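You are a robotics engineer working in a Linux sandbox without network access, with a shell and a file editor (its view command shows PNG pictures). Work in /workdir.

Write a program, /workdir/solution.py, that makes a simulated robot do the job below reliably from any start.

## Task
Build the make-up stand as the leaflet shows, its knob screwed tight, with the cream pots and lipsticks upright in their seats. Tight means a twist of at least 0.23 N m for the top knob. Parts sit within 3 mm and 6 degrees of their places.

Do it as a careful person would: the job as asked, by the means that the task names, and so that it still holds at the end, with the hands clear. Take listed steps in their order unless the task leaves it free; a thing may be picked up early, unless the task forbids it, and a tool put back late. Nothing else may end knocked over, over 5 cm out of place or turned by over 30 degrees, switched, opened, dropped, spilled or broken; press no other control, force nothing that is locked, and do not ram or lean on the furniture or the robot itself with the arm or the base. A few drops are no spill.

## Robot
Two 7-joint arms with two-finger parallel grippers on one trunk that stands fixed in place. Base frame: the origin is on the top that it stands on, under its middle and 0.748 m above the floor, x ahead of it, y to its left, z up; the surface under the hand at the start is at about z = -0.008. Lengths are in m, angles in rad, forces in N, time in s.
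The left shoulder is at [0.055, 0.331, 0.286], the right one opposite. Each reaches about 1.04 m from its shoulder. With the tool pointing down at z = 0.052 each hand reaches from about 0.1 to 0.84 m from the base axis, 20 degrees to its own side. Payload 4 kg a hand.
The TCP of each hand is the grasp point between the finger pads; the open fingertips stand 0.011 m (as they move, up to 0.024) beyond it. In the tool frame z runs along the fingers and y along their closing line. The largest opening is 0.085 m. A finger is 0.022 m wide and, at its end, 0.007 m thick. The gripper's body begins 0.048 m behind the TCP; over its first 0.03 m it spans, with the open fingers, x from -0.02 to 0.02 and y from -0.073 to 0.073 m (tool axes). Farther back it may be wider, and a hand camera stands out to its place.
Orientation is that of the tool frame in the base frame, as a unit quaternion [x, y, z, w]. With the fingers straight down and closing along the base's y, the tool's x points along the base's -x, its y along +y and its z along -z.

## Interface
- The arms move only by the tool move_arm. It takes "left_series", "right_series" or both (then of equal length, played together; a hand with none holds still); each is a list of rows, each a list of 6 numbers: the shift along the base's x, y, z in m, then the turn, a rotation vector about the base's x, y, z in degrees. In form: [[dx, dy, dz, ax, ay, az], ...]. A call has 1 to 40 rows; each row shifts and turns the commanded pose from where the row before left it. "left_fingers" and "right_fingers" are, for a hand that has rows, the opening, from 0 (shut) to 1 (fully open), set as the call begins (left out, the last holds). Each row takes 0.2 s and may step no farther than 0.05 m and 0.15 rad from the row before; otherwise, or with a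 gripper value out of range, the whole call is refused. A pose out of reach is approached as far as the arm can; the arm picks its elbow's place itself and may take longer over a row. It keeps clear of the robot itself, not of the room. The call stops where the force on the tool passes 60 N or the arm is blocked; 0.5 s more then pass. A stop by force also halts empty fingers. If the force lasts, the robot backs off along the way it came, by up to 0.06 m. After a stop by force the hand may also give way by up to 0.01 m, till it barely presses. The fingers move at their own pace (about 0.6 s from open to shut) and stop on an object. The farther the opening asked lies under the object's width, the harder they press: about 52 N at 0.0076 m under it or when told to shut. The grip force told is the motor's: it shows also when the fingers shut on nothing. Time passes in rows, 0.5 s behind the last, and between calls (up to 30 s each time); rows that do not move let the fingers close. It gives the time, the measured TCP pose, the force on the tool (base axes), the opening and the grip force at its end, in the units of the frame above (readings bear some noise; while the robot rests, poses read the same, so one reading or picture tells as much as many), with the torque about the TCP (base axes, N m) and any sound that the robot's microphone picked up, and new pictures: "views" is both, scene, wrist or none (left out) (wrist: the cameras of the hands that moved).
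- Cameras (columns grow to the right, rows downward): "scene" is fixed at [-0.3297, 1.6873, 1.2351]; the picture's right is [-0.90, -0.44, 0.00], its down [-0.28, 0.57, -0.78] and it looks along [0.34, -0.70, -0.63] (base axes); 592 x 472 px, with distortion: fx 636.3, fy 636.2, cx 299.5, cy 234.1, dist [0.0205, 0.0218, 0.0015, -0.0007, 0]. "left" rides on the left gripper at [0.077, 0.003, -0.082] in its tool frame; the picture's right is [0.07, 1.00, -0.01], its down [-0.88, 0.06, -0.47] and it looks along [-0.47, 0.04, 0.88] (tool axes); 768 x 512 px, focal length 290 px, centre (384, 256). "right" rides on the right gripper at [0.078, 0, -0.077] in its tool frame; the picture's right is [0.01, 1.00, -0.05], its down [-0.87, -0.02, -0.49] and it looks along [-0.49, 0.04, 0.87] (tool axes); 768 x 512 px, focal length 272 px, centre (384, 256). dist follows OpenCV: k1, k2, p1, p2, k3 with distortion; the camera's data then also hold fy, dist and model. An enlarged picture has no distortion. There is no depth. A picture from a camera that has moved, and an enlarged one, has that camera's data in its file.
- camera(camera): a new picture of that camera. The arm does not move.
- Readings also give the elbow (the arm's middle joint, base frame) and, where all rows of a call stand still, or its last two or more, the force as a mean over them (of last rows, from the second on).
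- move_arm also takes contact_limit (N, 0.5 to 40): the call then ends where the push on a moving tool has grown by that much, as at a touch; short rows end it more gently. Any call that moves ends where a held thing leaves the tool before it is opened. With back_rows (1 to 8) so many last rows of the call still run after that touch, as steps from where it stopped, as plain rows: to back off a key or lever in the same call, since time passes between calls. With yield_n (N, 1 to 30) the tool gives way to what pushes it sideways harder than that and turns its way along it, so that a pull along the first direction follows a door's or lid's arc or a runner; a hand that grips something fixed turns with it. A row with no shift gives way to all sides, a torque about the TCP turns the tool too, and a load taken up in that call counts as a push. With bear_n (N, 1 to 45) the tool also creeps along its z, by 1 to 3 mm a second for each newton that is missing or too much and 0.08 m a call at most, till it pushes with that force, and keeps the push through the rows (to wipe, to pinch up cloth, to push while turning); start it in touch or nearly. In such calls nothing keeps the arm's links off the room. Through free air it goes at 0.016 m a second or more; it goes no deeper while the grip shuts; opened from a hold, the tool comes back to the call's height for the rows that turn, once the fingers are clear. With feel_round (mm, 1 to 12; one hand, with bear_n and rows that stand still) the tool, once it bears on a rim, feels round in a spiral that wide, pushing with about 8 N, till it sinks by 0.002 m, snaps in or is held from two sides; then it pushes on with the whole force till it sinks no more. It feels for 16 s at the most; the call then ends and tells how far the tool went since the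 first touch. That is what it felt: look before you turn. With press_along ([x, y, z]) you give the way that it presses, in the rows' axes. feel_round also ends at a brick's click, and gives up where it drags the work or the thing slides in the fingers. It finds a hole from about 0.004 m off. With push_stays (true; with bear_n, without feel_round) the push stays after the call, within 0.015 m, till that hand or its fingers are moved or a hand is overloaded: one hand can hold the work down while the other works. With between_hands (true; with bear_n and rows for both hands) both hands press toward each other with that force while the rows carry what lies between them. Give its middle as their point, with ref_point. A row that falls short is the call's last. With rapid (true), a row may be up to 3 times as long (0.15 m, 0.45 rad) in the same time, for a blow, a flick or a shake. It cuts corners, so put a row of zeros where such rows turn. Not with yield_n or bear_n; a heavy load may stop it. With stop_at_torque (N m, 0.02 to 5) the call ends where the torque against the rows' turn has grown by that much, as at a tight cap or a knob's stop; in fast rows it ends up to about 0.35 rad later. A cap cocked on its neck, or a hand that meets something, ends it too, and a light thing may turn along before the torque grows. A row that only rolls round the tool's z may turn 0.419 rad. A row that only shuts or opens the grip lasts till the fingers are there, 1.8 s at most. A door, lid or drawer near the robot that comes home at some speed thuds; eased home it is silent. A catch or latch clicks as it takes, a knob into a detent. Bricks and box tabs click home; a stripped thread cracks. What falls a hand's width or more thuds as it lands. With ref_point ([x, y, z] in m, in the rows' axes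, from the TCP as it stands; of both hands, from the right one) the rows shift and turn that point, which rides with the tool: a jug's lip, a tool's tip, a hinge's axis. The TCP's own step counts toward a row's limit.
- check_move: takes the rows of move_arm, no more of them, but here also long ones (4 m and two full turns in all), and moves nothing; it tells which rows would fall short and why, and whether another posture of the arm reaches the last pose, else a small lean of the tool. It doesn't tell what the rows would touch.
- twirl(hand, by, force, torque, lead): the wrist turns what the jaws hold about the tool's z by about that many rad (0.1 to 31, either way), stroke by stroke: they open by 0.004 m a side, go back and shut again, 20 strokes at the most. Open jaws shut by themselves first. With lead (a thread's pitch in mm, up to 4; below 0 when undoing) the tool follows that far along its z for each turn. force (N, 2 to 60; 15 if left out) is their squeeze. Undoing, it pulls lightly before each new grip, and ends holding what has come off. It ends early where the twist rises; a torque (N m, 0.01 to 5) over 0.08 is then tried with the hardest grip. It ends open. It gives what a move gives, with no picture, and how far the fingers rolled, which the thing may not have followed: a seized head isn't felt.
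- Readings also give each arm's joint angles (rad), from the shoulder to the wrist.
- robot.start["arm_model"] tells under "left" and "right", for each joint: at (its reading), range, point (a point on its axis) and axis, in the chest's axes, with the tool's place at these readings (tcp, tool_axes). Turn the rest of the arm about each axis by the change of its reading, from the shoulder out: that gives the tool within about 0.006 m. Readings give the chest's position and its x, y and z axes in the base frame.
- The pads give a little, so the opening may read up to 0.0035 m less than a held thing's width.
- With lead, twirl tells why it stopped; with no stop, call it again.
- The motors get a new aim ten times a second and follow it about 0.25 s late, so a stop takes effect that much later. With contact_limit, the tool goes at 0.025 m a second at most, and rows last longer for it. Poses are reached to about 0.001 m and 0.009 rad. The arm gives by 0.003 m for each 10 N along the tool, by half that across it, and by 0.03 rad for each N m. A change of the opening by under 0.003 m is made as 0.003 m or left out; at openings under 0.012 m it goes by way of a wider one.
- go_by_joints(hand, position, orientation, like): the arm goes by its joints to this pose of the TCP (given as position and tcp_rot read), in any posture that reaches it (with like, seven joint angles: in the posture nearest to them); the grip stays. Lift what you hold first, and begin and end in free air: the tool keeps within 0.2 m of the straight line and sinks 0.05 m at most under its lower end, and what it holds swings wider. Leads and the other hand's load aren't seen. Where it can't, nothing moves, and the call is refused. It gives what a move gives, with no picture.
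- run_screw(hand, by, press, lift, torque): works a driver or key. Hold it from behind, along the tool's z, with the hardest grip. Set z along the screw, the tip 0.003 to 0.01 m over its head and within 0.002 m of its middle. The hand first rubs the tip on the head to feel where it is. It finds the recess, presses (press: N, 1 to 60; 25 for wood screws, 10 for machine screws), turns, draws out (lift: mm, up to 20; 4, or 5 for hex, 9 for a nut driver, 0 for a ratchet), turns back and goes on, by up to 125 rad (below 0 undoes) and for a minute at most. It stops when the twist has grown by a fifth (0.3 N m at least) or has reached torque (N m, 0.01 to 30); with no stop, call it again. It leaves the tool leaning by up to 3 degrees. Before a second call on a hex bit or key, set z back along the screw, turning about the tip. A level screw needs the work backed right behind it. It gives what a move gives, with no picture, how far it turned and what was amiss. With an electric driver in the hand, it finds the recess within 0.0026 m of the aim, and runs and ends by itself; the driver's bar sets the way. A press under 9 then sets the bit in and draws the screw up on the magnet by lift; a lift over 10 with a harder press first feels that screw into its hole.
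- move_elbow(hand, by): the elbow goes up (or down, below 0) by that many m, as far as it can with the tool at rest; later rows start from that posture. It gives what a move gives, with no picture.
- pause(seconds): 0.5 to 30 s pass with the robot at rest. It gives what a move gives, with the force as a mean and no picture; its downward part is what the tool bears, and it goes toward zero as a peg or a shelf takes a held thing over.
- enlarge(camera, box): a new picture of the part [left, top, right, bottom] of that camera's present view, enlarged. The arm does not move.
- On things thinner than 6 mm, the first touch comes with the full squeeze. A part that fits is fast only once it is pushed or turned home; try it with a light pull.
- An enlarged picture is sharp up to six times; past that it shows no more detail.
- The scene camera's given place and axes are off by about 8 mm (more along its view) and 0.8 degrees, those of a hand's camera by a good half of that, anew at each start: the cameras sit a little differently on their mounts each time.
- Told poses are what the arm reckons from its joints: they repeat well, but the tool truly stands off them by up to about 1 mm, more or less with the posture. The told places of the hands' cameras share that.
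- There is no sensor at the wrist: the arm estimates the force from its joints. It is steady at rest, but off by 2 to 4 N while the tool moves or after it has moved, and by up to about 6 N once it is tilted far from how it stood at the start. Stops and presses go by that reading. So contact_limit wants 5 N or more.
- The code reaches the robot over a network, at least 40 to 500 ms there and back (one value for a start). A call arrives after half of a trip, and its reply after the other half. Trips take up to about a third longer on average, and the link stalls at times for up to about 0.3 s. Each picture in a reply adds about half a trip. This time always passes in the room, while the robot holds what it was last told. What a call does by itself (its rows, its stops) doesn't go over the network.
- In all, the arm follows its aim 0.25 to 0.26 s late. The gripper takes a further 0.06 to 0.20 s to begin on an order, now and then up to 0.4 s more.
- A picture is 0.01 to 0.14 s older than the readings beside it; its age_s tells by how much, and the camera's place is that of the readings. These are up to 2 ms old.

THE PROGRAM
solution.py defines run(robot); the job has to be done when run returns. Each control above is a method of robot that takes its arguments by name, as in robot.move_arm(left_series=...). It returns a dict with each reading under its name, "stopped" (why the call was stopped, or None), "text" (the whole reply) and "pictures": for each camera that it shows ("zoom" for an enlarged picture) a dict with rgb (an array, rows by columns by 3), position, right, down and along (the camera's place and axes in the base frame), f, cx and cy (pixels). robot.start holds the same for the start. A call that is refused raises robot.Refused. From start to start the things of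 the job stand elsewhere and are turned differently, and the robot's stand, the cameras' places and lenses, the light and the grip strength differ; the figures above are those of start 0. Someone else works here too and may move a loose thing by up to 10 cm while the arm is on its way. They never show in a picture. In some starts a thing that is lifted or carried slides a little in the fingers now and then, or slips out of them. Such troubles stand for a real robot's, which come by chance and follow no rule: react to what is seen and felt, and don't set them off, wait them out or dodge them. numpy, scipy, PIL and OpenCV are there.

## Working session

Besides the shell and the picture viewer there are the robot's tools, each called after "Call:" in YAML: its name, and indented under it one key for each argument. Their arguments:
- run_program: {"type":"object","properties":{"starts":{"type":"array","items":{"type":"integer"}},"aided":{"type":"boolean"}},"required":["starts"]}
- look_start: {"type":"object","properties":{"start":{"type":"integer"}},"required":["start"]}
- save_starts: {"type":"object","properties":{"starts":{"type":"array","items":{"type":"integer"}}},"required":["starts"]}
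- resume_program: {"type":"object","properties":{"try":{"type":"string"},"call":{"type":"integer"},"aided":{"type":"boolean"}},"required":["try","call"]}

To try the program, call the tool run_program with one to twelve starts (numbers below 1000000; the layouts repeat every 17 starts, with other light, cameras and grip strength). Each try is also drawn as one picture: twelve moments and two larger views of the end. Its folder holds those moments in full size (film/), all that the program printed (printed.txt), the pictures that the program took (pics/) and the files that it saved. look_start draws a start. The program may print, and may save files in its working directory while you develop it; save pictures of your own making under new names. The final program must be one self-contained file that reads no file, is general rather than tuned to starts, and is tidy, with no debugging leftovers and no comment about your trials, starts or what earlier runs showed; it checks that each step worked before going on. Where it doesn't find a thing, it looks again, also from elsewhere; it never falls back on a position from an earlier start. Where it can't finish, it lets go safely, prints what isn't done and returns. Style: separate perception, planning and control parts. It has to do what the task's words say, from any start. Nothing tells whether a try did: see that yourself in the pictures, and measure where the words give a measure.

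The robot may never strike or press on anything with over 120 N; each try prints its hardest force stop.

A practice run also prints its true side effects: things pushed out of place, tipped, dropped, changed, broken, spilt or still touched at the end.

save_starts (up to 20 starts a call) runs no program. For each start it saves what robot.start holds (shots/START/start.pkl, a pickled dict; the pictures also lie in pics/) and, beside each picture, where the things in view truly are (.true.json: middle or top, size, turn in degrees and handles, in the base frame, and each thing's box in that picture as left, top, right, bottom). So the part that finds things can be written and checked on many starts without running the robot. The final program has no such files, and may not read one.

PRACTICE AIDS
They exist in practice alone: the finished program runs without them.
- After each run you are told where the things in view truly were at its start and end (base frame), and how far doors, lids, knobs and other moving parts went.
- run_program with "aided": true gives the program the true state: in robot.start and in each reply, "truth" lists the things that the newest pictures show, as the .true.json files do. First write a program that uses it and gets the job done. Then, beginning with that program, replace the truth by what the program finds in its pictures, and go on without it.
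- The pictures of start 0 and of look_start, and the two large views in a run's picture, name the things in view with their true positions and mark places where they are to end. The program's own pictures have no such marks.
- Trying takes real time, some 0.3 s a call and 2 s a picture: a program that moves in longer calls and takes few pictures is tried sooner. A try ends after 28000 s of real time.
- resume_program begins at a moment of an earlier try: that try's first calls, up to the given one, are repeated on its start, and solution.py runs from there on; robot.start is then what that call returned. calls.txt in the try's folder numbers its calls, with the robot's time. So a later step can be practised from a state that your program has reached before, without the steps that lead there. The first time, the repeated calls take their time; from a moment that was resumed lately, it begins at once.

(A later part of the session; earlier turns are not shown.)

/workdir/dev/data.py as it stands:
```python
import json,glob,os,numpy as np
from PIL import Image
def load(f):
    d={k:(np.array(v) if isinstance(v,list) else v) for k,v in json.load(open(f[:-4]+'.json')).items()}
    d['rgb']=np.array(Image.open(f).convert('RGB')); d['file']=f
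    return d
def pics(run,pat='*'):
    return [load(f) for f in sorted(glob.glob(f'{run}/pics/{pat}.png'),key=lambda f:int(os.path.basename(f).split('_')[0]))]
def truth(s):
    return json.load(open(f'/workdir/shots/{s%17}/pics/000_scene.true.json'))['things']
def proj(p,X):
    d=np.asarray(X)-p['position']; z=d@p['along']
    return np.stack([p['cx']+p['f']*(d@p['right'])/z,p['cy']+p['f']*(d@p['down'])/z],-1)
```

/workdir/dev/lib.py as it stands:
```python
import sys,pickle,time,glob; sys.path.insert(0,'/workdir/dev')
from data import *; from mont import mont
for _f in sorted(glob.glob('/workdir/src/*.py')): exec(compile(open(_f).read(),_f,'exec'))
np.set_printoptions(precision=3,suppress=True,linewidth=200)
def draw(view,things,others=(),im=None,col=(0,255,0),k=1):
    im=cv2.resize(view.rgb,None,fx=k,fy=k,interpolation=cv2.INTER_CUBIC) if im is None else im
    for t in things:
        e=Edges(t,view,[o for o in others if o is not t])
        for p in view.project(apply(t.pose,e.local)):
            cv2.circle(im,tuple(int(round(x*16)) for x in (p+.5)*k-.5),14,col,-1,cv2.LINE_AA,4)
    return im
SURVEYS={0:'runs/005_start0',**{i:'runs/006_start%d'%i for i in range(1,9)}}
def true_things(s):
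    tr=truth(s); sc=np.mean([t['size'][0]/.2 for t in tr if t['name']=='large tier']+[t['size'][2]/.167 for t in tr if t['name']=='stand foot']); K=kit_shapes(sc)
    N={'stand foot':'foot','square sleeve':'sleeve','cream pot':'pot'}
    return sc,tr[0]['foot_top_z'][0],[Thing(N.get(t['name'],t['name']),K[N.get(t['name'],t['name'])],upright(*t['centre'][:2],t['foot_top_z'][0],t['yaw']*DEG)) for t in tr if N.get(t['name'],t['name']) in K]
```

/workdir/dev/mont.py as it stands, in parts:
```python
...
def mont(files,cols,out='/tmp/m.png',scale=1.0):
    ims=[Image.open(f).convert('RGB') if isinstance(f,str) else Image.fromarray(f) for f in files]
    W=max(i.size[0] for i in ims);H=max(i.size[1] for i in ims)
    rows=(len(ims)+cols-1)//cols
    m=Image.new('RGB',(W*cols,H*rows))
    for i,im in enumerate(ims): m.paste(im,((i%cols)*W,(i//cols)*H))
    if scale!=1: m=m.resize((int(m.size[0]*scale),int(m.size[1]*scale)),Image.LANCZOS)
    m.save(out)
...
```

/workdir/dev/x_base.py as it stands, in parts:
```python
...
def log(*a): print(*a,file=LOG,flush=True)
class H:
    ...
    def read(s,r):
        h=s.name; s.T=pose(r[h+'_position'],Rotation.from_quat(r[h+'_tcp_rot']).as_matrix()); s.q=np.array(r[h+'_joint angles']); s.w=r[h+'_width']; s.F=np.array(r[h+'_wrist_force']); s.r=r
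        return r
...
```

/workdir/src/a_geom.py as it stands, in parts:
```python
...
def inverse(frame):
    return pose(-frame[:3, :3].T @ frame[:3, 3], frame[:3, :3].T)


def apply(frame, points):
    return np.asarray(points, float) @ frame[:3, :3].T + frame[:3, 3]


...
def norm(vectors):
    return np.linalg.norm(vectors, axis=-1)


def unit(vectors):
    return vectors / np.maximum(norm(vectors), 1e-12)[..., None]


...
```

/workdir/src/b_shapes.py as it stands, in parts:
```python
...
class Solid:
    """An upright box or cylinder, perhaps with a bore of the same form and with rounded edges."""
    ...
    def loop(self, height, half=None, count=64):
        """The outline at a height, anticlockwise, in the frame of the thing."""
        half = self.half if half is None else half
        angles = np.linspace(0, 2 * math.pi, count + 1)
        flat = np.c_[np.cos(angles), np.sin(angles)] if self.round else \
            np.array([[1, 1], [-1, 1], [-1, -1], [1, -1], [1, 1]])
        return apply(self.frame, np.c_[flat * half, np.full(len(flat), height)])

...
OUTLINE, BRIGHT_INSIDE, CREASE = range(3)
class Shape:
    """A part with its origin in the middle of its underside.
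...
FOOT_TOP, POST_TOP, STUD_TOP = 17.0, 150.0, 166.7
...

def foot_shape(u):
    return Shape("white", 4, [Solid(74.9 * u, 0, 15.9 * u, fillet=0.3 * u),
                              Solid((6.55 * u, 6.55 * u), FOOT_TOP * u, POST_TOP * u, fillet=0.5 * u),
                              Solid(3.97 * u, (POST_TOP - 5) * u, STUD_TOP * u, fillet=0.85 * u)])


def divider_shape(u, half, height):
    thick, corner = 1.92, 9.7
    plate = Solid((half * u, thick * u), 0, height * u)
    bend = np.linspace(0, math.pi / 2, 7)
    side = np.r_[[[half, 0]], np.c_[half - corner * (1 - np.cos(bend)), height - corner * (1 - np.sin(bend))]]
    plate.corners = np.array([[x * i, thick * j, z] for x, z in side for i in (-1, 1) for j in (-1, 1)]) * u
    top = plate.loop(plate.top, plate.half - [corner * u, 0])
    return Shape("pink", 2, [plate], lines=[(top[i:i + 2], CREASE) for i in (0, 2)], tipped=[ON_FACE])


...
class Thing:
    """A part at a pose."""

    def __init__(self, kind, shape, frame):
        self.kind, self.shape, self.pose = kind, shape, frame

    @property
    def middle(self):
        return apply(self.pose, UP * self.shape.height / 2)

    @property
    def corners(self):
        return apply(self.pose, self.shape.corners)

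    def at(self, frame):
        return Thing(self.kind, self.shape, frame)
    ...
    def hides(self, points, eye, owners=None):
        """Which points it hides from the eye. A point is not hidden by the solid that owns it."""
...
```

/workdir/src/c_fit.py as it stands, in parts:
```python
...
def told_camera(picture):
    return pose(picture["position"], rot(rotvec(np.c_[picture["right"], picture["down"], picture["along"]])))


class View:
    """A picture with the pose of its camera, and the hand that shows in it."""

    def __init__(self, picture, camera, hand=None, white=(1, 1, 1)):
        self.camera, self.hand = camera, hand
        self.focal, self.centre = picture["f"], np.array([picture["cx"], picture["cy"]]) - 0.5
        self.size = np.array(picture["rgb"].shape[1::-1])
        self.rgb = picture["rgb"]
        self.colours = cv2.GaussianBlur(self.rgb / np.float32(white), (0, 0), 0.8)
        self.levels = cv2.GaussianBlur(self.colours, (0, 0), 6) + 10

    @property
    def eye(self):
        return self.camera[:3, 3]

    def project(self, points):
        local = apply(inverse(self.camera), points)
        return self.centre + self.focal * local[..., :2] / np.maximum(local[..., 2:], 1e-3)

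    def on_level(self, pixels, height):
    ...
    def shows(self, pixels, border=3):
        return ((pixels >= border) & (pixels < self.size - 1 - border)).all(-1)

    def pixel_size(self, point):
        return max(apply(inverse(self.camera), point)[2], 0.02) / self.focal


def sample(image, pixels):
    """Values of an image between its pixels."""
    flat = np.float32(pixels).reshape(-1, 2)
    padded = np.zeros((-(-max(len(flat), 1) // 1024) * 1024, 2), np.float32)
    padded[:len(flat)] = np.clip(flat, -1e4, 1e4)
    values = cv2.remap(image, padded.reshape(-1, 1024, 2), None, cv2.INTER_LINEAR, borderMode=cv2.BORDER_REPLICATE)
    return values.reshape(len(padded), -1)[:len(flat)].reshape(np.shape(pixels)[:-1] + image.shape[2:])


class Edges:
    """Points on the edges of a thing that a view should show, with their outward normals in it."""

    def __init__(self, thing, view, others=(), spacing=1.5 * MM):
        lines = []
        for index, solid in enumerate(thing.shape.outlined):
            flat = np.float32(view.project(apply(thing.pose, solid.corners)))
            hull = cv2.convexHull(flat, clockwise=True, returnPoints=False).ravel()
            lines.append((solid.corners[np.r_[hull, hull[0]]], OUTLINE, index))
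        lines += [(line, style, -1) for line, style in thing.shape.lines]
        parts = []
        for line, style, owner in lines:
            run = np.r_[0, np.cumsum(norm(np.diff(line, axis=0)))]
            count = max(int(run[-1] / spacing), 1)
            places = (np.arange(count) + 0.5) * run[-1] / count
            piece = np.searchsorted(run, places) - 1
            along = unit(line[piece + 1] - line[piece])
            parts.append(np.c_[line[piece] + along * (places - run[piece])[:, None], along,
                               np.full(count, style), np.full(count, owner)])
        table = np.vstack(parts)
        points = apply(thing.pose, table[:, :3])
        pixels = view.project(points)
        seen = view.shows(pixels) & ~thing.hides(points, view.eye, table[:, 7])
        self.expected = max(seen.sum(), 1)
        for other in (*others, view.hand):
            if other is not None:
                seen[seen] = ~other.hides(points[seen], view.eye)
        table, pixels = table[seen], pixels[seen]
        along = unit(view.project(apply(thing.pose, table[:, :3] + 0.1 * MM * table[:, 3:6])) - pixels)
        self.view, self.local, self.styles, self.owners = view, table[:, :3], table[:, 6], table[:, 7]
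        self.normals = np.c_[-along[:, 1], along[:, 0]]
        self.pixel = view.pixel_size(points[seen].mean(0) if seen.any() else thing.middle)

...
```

View /tmp/m.png

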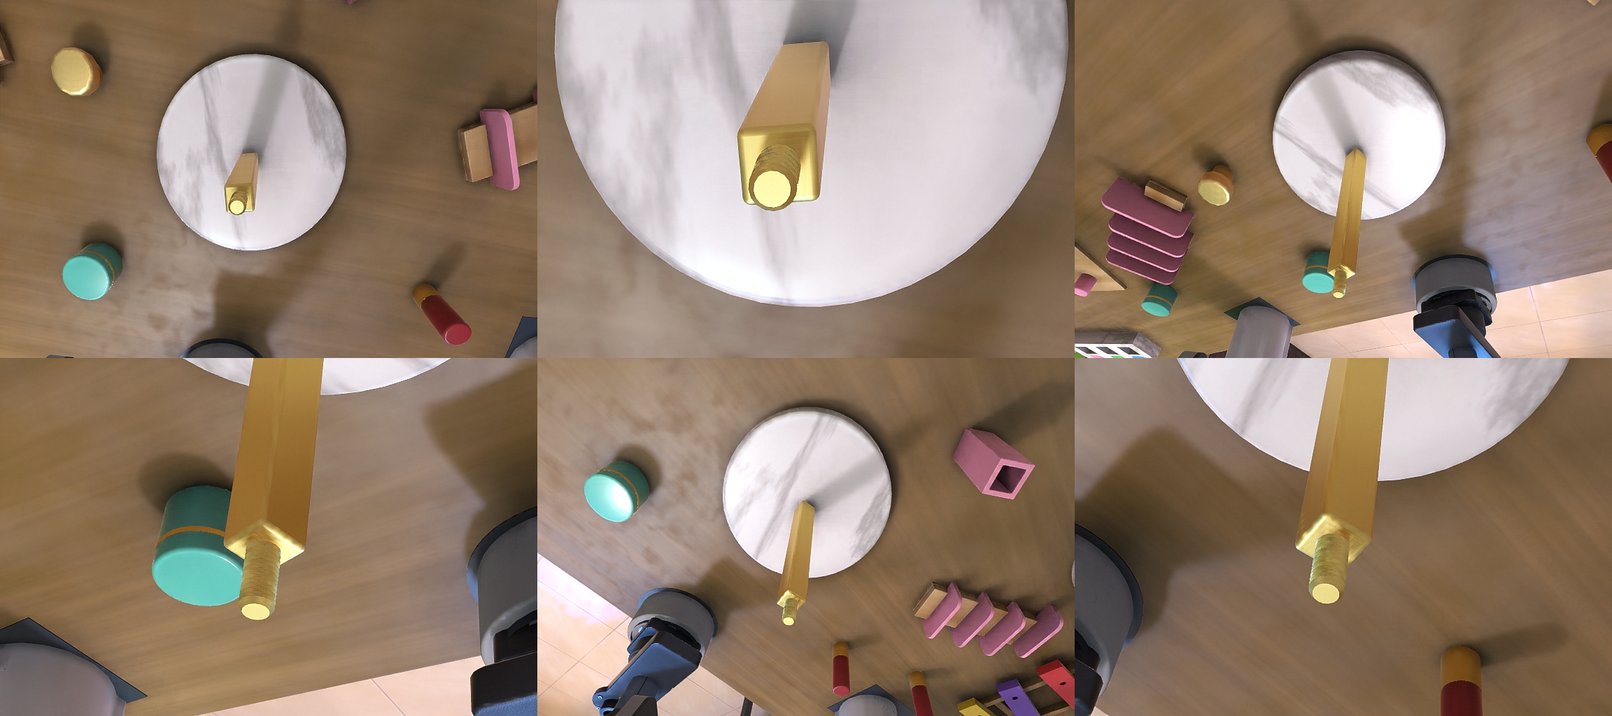

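```bash
cd /workdir && cat dev/dims.py && python - <<'E'
s=open('/workdir/src/b_shapes.py').read()
a=s.index('def foot_shape'); b=s.index('def divider_shape')
s=s[:a]+'''def foot_shape(u):
    stud = Solid(3.97 * u, (POST_TOP - 5) * u, STUD_TOP * u, fillet=0.85 * u)
    return Shape("white", 4, [Solid(75 * u, 0, FOOT_TOP * u, fillet=2 * u),
                              Solid((6.55 * u, 6.55 * u), FOOT_TOP * u, POST_TOP * u, fillet=0.5 * u), stud],
                 lines=[(stud.loop(stud.top, 3.1 * u), BRIGHT_INSIDE)])


'''+s[b:]
open('/workdir/src/b_shapes.py','w').write(s)
s=open('/workdir/src/c_fit.py').read()
a=s.index('class View'); b=s.index('    @property\n    def eye')
s=s[:a]+'''class View:
    """A picture with the pose of its camera. screens are the robot's own parts, which may hide things."""

    def __init__(self, picture, camera, screens=()):
        self.camera, self.screens = camera, list(screens)
        self.focal, self.centre = picture["f"], np.array([picture["cx"], picture["cy"]]) - 0.5
        self.size = np.array(picture["rgb"].shape[1::-1])
        self.rgb = picture["rgb"]
        self.colours = cv2.GaussianBlur(np.float32(picture["rgb"]), (0, 0), 0.8)
        self.levels = cv2.GaussianBlur(self.colours, (0, 0), 6) + 10

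'''+s[b:]
s=s.replace('''        for other in (*others, view.hand):
            if other is not None:
                seen[seen] = ~other.hides(points[seen], view.eye)
''','''        for other in (*others, *view.screens):
            seen[seen] = ~other.hides(points[seen], view.eye)
''')
import re
s=re.sub(r'        self.misses = .*\n','',s)
s=s.replace('''    def pixel_size(self, point):
        return max(apply(inverse(self.camera), point)[2], 0.02) / self.focal
''','''    def pixel_size(self, point):
        return max(apply(inverse(self.camera), point)[2], 0.02) / self.focal

    def laid_flat(self, image, corner, step, cells):
        """The image as a level grid shows it. Its first index counts steps along x from the corner."""
        lens = np.array([[self.focal, 0, self.centre[0]], [0, self.focal, self.centre[1]], [0, 0, 1]])
        matrix = lens @ self.camera[:3, :3].T @ np.c_[[0, step, 0], [step, 0, 0], corner - self.eye]
        flat = cv2.warpPerspective(image, matrix, tuple(cells[::-1]), flags=cv2.INTER_NEAREST | cv2.WARP_INVERSE_MAP)
        rows, columns = np.ogrid[:cells[0], :cells[1]]
        return flat * (matrix[2, 0] * columns > -matrix[2, 1] * rows - matrix[2, 2])

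    def stencil(self, points):
        """The pixels that the convex hull of the points covers."""
        image = np.zeros(self.size[::-1], np.uint8)
        hull = cv2.convexHull(np.int32(np.clip(self.project(points), -1e4, 1e4).round()))
        return cv2.fillConvexPoly(image, hull, 1) > 0
''')
open('/workdir/src/c_fit.py','w').write(s)
E
cat > src/d_find.py <<'E'
# =====================================================================================
# Perception: colours, and finding parts on the table
# =====================================================================================

def chroma(colours):
    """Logarithms of red and of blue over green, which light and shade hardly change."""
    logs = np.log(colours + 4)
    return logs[..., ::2] - logs[..., 1:2]


def commonest(values, width):
    """The middle of the densest cluster of two-dimensional values."""
    counts, first, second = np.histogram2d(*values.T, bins=150, range=[[-1.5, 1.5]] * 2)
    i, j = np.unravel_index(ndimage.gaussian_filter(counts, width / 0.02).argmax(), counts.shape)
    return np.median(values[norm(values - [first[i], second[j]]) < 3 * width + 0.02], axis=0)


class Palette:
    """How white things and the bare table look to a camera, learnt from its views of the work place."""

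    def __init__(self, views, table):
        spots = np.array([(x, y, table) for x in np.arange(0.1, 0.8, 0.01) for y in np.arange(-0.8, 0.9, 0.01)])
        colours, bright = [], []
        for view in views:
            pixels = view.project(spots)
            colours.append(sample(view.colours, pixels[view.shows(pixels)]))
            bright.append(colours[-1].min(1) > np.percentile(colours[-1].min(1), 85))
        colours, bright = np.vstack(colours), np.concatenate(bright)
        self.white = commonest(chroma(colours[bright]), 0.02)
        tints = chroma(colours[colours.max(1) > 45]) - self.white
        self.table = commonest(tints[tints[:, 0] - tints[:, 1] > 0.1], 0.04)

    def masks(self, view):
        """For each colour, the pixels that have it."""
        tints = chroma(view.colours) - np.float32(self.white)
        red, blue = tints[..., 0], tints[..., 1]
        along, across = np.moveaxis(tints @ np.float32([unit(self.table), unit(self.table)[::-1] * [-1, 1]]).T, -1, 0)
        strength = along / norm(self.table)
        wooden = (strength > 0.5) & (strength < 1.6) & (np.abs(across) < 0.05 + 0.09 * along)
        light = np.log(view.colours.sum(-1) + 12)
        shrunk = [cv2.resize(np.float32(image), None, fx=1 / 8, fy=1 / 8, interpolation=cv2.INTER_AREA)
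                  for image in (light * wooden, wooden)]
        total, share = (cv2.GaussianBlur(image, (0, 0), 8) for image in shrunk)
        lighter = light - cv2.resize(total / np.maximum(share, 1e-6), tuple(view.size))
        redder = red + blue - self.table.sum()
        masks = {"table": wooden & (lighter < 0.3) & (lighter > -0.9),
                 "white": (np.hypot(red, blue) < 0.14) & (strength < 0.5),
                 "teal": red < -0.18,
                 "red": (red > 0.55) & (redder > 0.3),
                 "pink": (red > 0.16) & (red < 0.9) & (blue > -0.12) & (redder > 0.14) & (across > 0.06),
                 "gold": (blue - red < -0.15) & (blue < -0.12) & (red > -0.12) & (red < 0.45) & (~wooden | (lighter > 0.3))}
        return {colour: cv2.morphologyEx(np.uint8(mask), cv2.MORPH_OPEN, np.ones((3, 3), np.uint8))
                for colour, mask in masks.items()}


E
cat > dev/t_mask.py <<'E'
from lib import *
COL=dict(table=(70,70,70),white=(255,255,255),gold=(255,220,0),pink=(255,0,255),teal=(0,220,220),red=(255,0,0))
def paint(M):
    im=np.zeros((512,768,3),np.uint8)
    for k,c in COL.items(): im[M[k]>0]=c
    return im
def survey(r):
    out=[]
    for p in pics(r):
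        if 'scene' in p['file']: continue
        if 'zoom' not in p['file']: h='left' if 'left' in p['file'] else 'right'
        v=View(p,told_camera(p)); v.h=h; v.zoom='zoom' in p['file']; out.append(v)
    return out
if __name__=='__main__':
    ims=[]
    for s,r in SURVEYS.items():
        V=survey(r); P={h:Palette([v for v in V if v.h==h and not v.zoom],-.005) for h in('left','right')}
        print(s,[(p.white,p.table) for p in P.values()])
        v=[v for v in V if v.h=='left' and not v.zoom][2] if s!=6 else [v for v in V if v.h=='right' and not v.zoom][2]
        ims+=[v.rgb,paint(P[v.h].masks(v))]
    mont(ims,4,scale=.62)
E
python dev/t_mask.py
```

```text
from lib import *
import inspect
from scipy.spatial import cKDTree
def optimise(build,u,dims,free,groups,doubt,windows=(2,1.5,1,.8,.6,.6,.6,.6)):
    """groups: [pose, [views], others]"""
    for name,p in inspect.signature(build).parameters.items():
        if p.default is not inspect._empty: dims.setdefault(name,p.default)
    n=len(free)
    for win in windows:
        sh=build(u,**dims); N=np.zeros((n+6*len(groups),)*2); b=np.zeros(len(N)); N[:n,:n]=np.eye(n)/1.**2; q=[]
        alt=[build(u,**{**dims,k:dims[k]+.2}) for k in free]
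        for gi,(P,views,others) in enumerate(groups):
            sl=slice(n+6*gi,n+6*gi+6); N[sl,sl]+=np.diag(1/np.square(doubt))
            for v in views:
                e=Edges(Thing('x',sh,P),v,others,1e-3)
                if not len(e.local): continue
                f,w=e.nearest(P,win*MM); m,J=Fit._misses(e,P,f,P[:3,3]); A=np.zeros((len(m),len(N))); A[:,sl]=J
                for i,a in enumerate(alt):
                    e2=Edges(Thing('x',a,P),v,(),.25e-3); key=lambda e:np.c_[e.local,e.styles,e.owners,e.normals*.003]
                    d,j=cKDTree(key(e2)).query(key(e))
                    A[:,i]=((v.project(apply(P,e2.local[j]))-v.project(apply(P,e.local)))*e.normals).sum(1)/.2*(d<.002)
                q.append(np.mean(w*(np.abs(m)*e.pixel<.3e-3)))
                w=w/(1+(m/max(.3*win*MM/e.pixel,.7))**2)**2/max(.5,.25*MM/e.pixel)**2
                N+=A.T@(A*w[:,None]); b+=A.T@(m*w)
        x=np.linalg.solve(N,b); sd=np.sqrt(np.diag(np.linalg.inv(N)))
        for i,k in enumerate(free): dims[k]=max(dims[k]+x[i],0.01)
        for gi,g in enumerate(groups):
            s=x[n+6*gi:n+6*gi+6]; g[0]=pose(g[0][:3,3]+s[:3],rot(s[3:])@g[0][:3,:3])
    print('q',np.array(q),' '.join(f'{k}={dims[k]:.2f}({sd[i]:.2f})' for i,k in enumerate(free)),flush=True)
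    return dims
0 [(array([0.038, 0.01 ], dtype=float32), array([ 0.26 , -0.387], dtype=float32)), (array([0.029, 0.05 ], dtype=float32), array([ 0.234, -0.276], dtype=float32))]
1 [(array([0.013, 0.068], dtype=float32), array([ 0.287, -0.151], dtype=float32)), (array([0.045, 0.14 ], dtype=float32), array([ 0.293, -0.175], dtype=float32))]
2 [(array([0.045, 0.072], dtype=float32), array([ 0.282, -0.398], dtype=float32)), (array([0.024, 0.009], dtype=float32), array([ 0.288, -0.412], dtype=float32))]
3 [(array([0.064, 0.1  ], dtype=float32), array([ 0.192, -0.396], dtype=float32)), (array([0.107, 0.088], dtype=float32), array([ 0.164, -0.313], dtype=float32))]
4 [(array([0.025, 0.08 ], dtype=float32), array([ 0.179, -0.593], dtype=float32)), (array([0.032, 0.036], dtype=float32), array([ 0.2  , -0.572], dtype=float32))]
5 [(array([-0.004, -0.001], dtype=float32), array([ 0.347, -0.323], dtype=float32)), (array([0.067, 0.05 ], dtype=float32), array([ 0.338, -0.302], dtype=float32))]
6 [(array([0.068, 0.076], dtype=float32), array([ 0.312, -0.117], dtype=float32)), (array([-0.038,  0.081], dtype=float32), array([ 0.32 , -0.155], dtype=float32))]
7 [(array([0.042, 0.011], dtype=float32), array([ 0.274, -0.073], dtype=float32)), (array([0.11 , 0.028], dtype=float32), array([ 0.256, -0.077], dtype=float32))]
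8 [(array([0.045, 0.004], dtype=float32), array([ 0.264, -0.606], dtype=float32)), (array([-0.029,  0.131], dtype=float32), array([ 0.239, -0.436], dtype=float32))]
```

View /tmp/m.png

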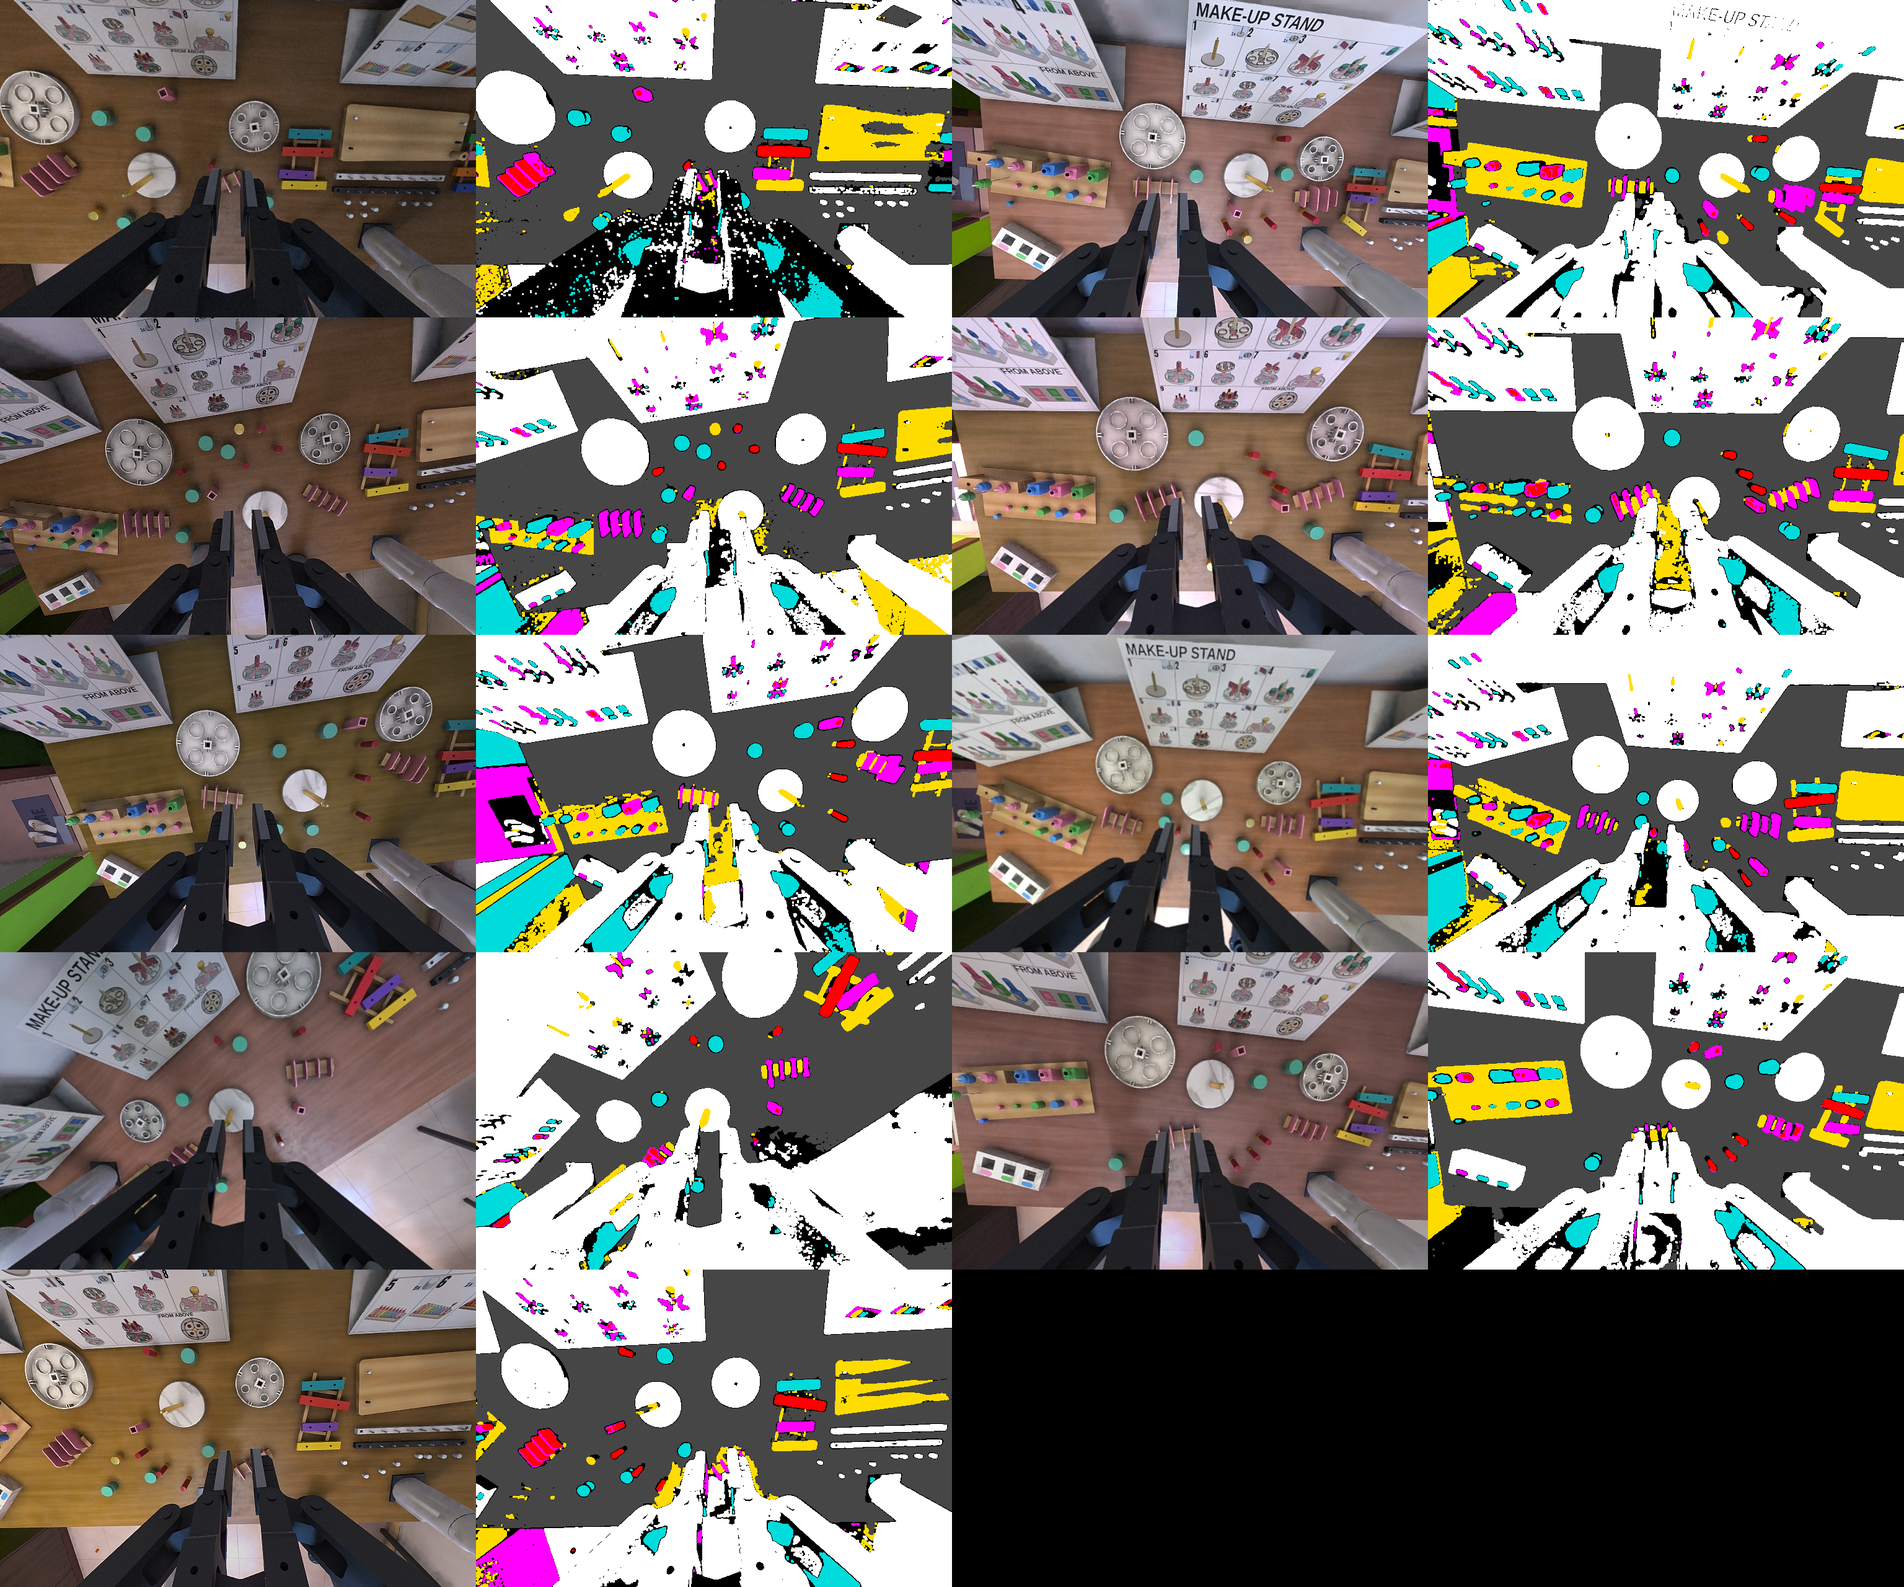

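```bash
cd /workdir && ls -la . src dev
```

```text
.:
total 68
drwxr-xr-x   8 agent agent  4096 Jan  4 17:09 .
drwxr-xr-x  22 root  root   4096 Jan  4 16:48 ..
drwxr-xr-x   2 agent agent  4096 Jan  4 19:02 dev
drwxr-xr-x   2 agent agent  4096 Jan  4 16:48 pics
drwxr-xr-x  26 agent agent  4096 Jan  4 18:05 runs
drwxr-xr-x 124 agent agent  4096 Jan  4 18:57 shots
-rw-r--r--   1 agent agent 30205 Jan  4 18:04 solution.py
drwxr-xr-x   2 agent agent  4096 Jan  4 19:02 src
drwxr-xr-x   3 agent agent  4096 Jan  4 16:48 start0

dev:
total 108
drwxr-xr-x 2 agent agent 4096 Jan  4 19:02 .
drwxr-xr-x 8 agent agent 4096 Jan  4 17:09 ..
-rw-r--r-- 1 agent agent  457 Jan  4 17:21 cal12.pkl
-rw-r--r-- 1 agent agent  653 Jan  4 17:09 data.py
-rw-r--r-- 1 agent agent 1836 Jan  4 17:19 dims.py
-rw-r--r-- 1 agent agent 1193 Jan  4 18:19 lib.py
-rw-r--r-- 1 agent agent  585 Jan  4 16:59 mont.py
-rw-r--r-- 1 agent agent  471 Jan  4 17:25 showfit.py
-rw-r--r-- 1 agent agent 1530 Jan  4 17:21 t_cal.py
-rw-r--r-- 1 agent agent 2003 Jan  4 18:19 t_col.py
-rw-r--r-- 1 agent agent  765 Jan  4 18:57 t_diff.py
-rw-r--r-- 1 agent agent 1002 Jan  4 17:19 t_dims.py
-rw-r--r-- 1 agent agent 1778 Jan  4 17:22 t_dims2.py
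-rw-r--r-- 1 agent agent  659 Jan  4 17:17 t_fit.py
-rw-r--r-- 1 agent agent  599 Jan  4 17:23 t_hand.py
-rw-r--r-- 1 agent agent  822 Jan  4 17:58 t_hand2.py
-rw-r--r-- 1 agent agent  883 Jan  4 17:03 t_kin.py
-rw-r--r-- 1 agent agent  928 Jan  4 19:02 t_mask.py
-rw-r--r-- 1 agent agent 2859 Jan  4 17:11 x_base.py
-rw-r--r-- 1 agent agent 1680 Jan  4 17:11 x_close.py
-rw-r--r-- 1 agent agent 1911 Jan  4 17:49 x_grip.py
-rw-r--r-- 1 agent agent  989 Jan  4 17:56 x_hand.py
-rw-r--r-- 1 agent agent 2734 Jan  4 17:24 x_manip.py
-rw-r--r-- 1 agent agent 4032 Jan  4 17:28 x_manip2.py
-rw-r--r-- 1 agent agent 1142 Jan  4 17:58 x_manip3.py
-rw-r--r-- 1 agent agent 1224 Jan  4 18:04 x_manip4.py
-rw-r--r-- 1 agent agent 1385 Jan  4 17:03 x_survey.py

src:
total 48
drwxr-xr-x 2 agent agent  4096 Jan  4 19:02 .
drwxr-xr-x 8 agent agent  4096 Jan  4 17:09 ..
-rw-r--r-- 1 agent agent  2338 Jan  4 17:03 a_geom.py
-rw-r--r-- 1 agent agent 11111 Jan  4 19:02 b_shapes.py
-rw-r--r-- 1 agent agent 10534 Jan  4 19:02 c_fit.py
-rw-r--r-- 1 agent agent  3112 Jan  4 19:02 d_find.py
-rw-r--r-- 1 agent agent  4347 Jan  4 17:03 e_kin.py
```

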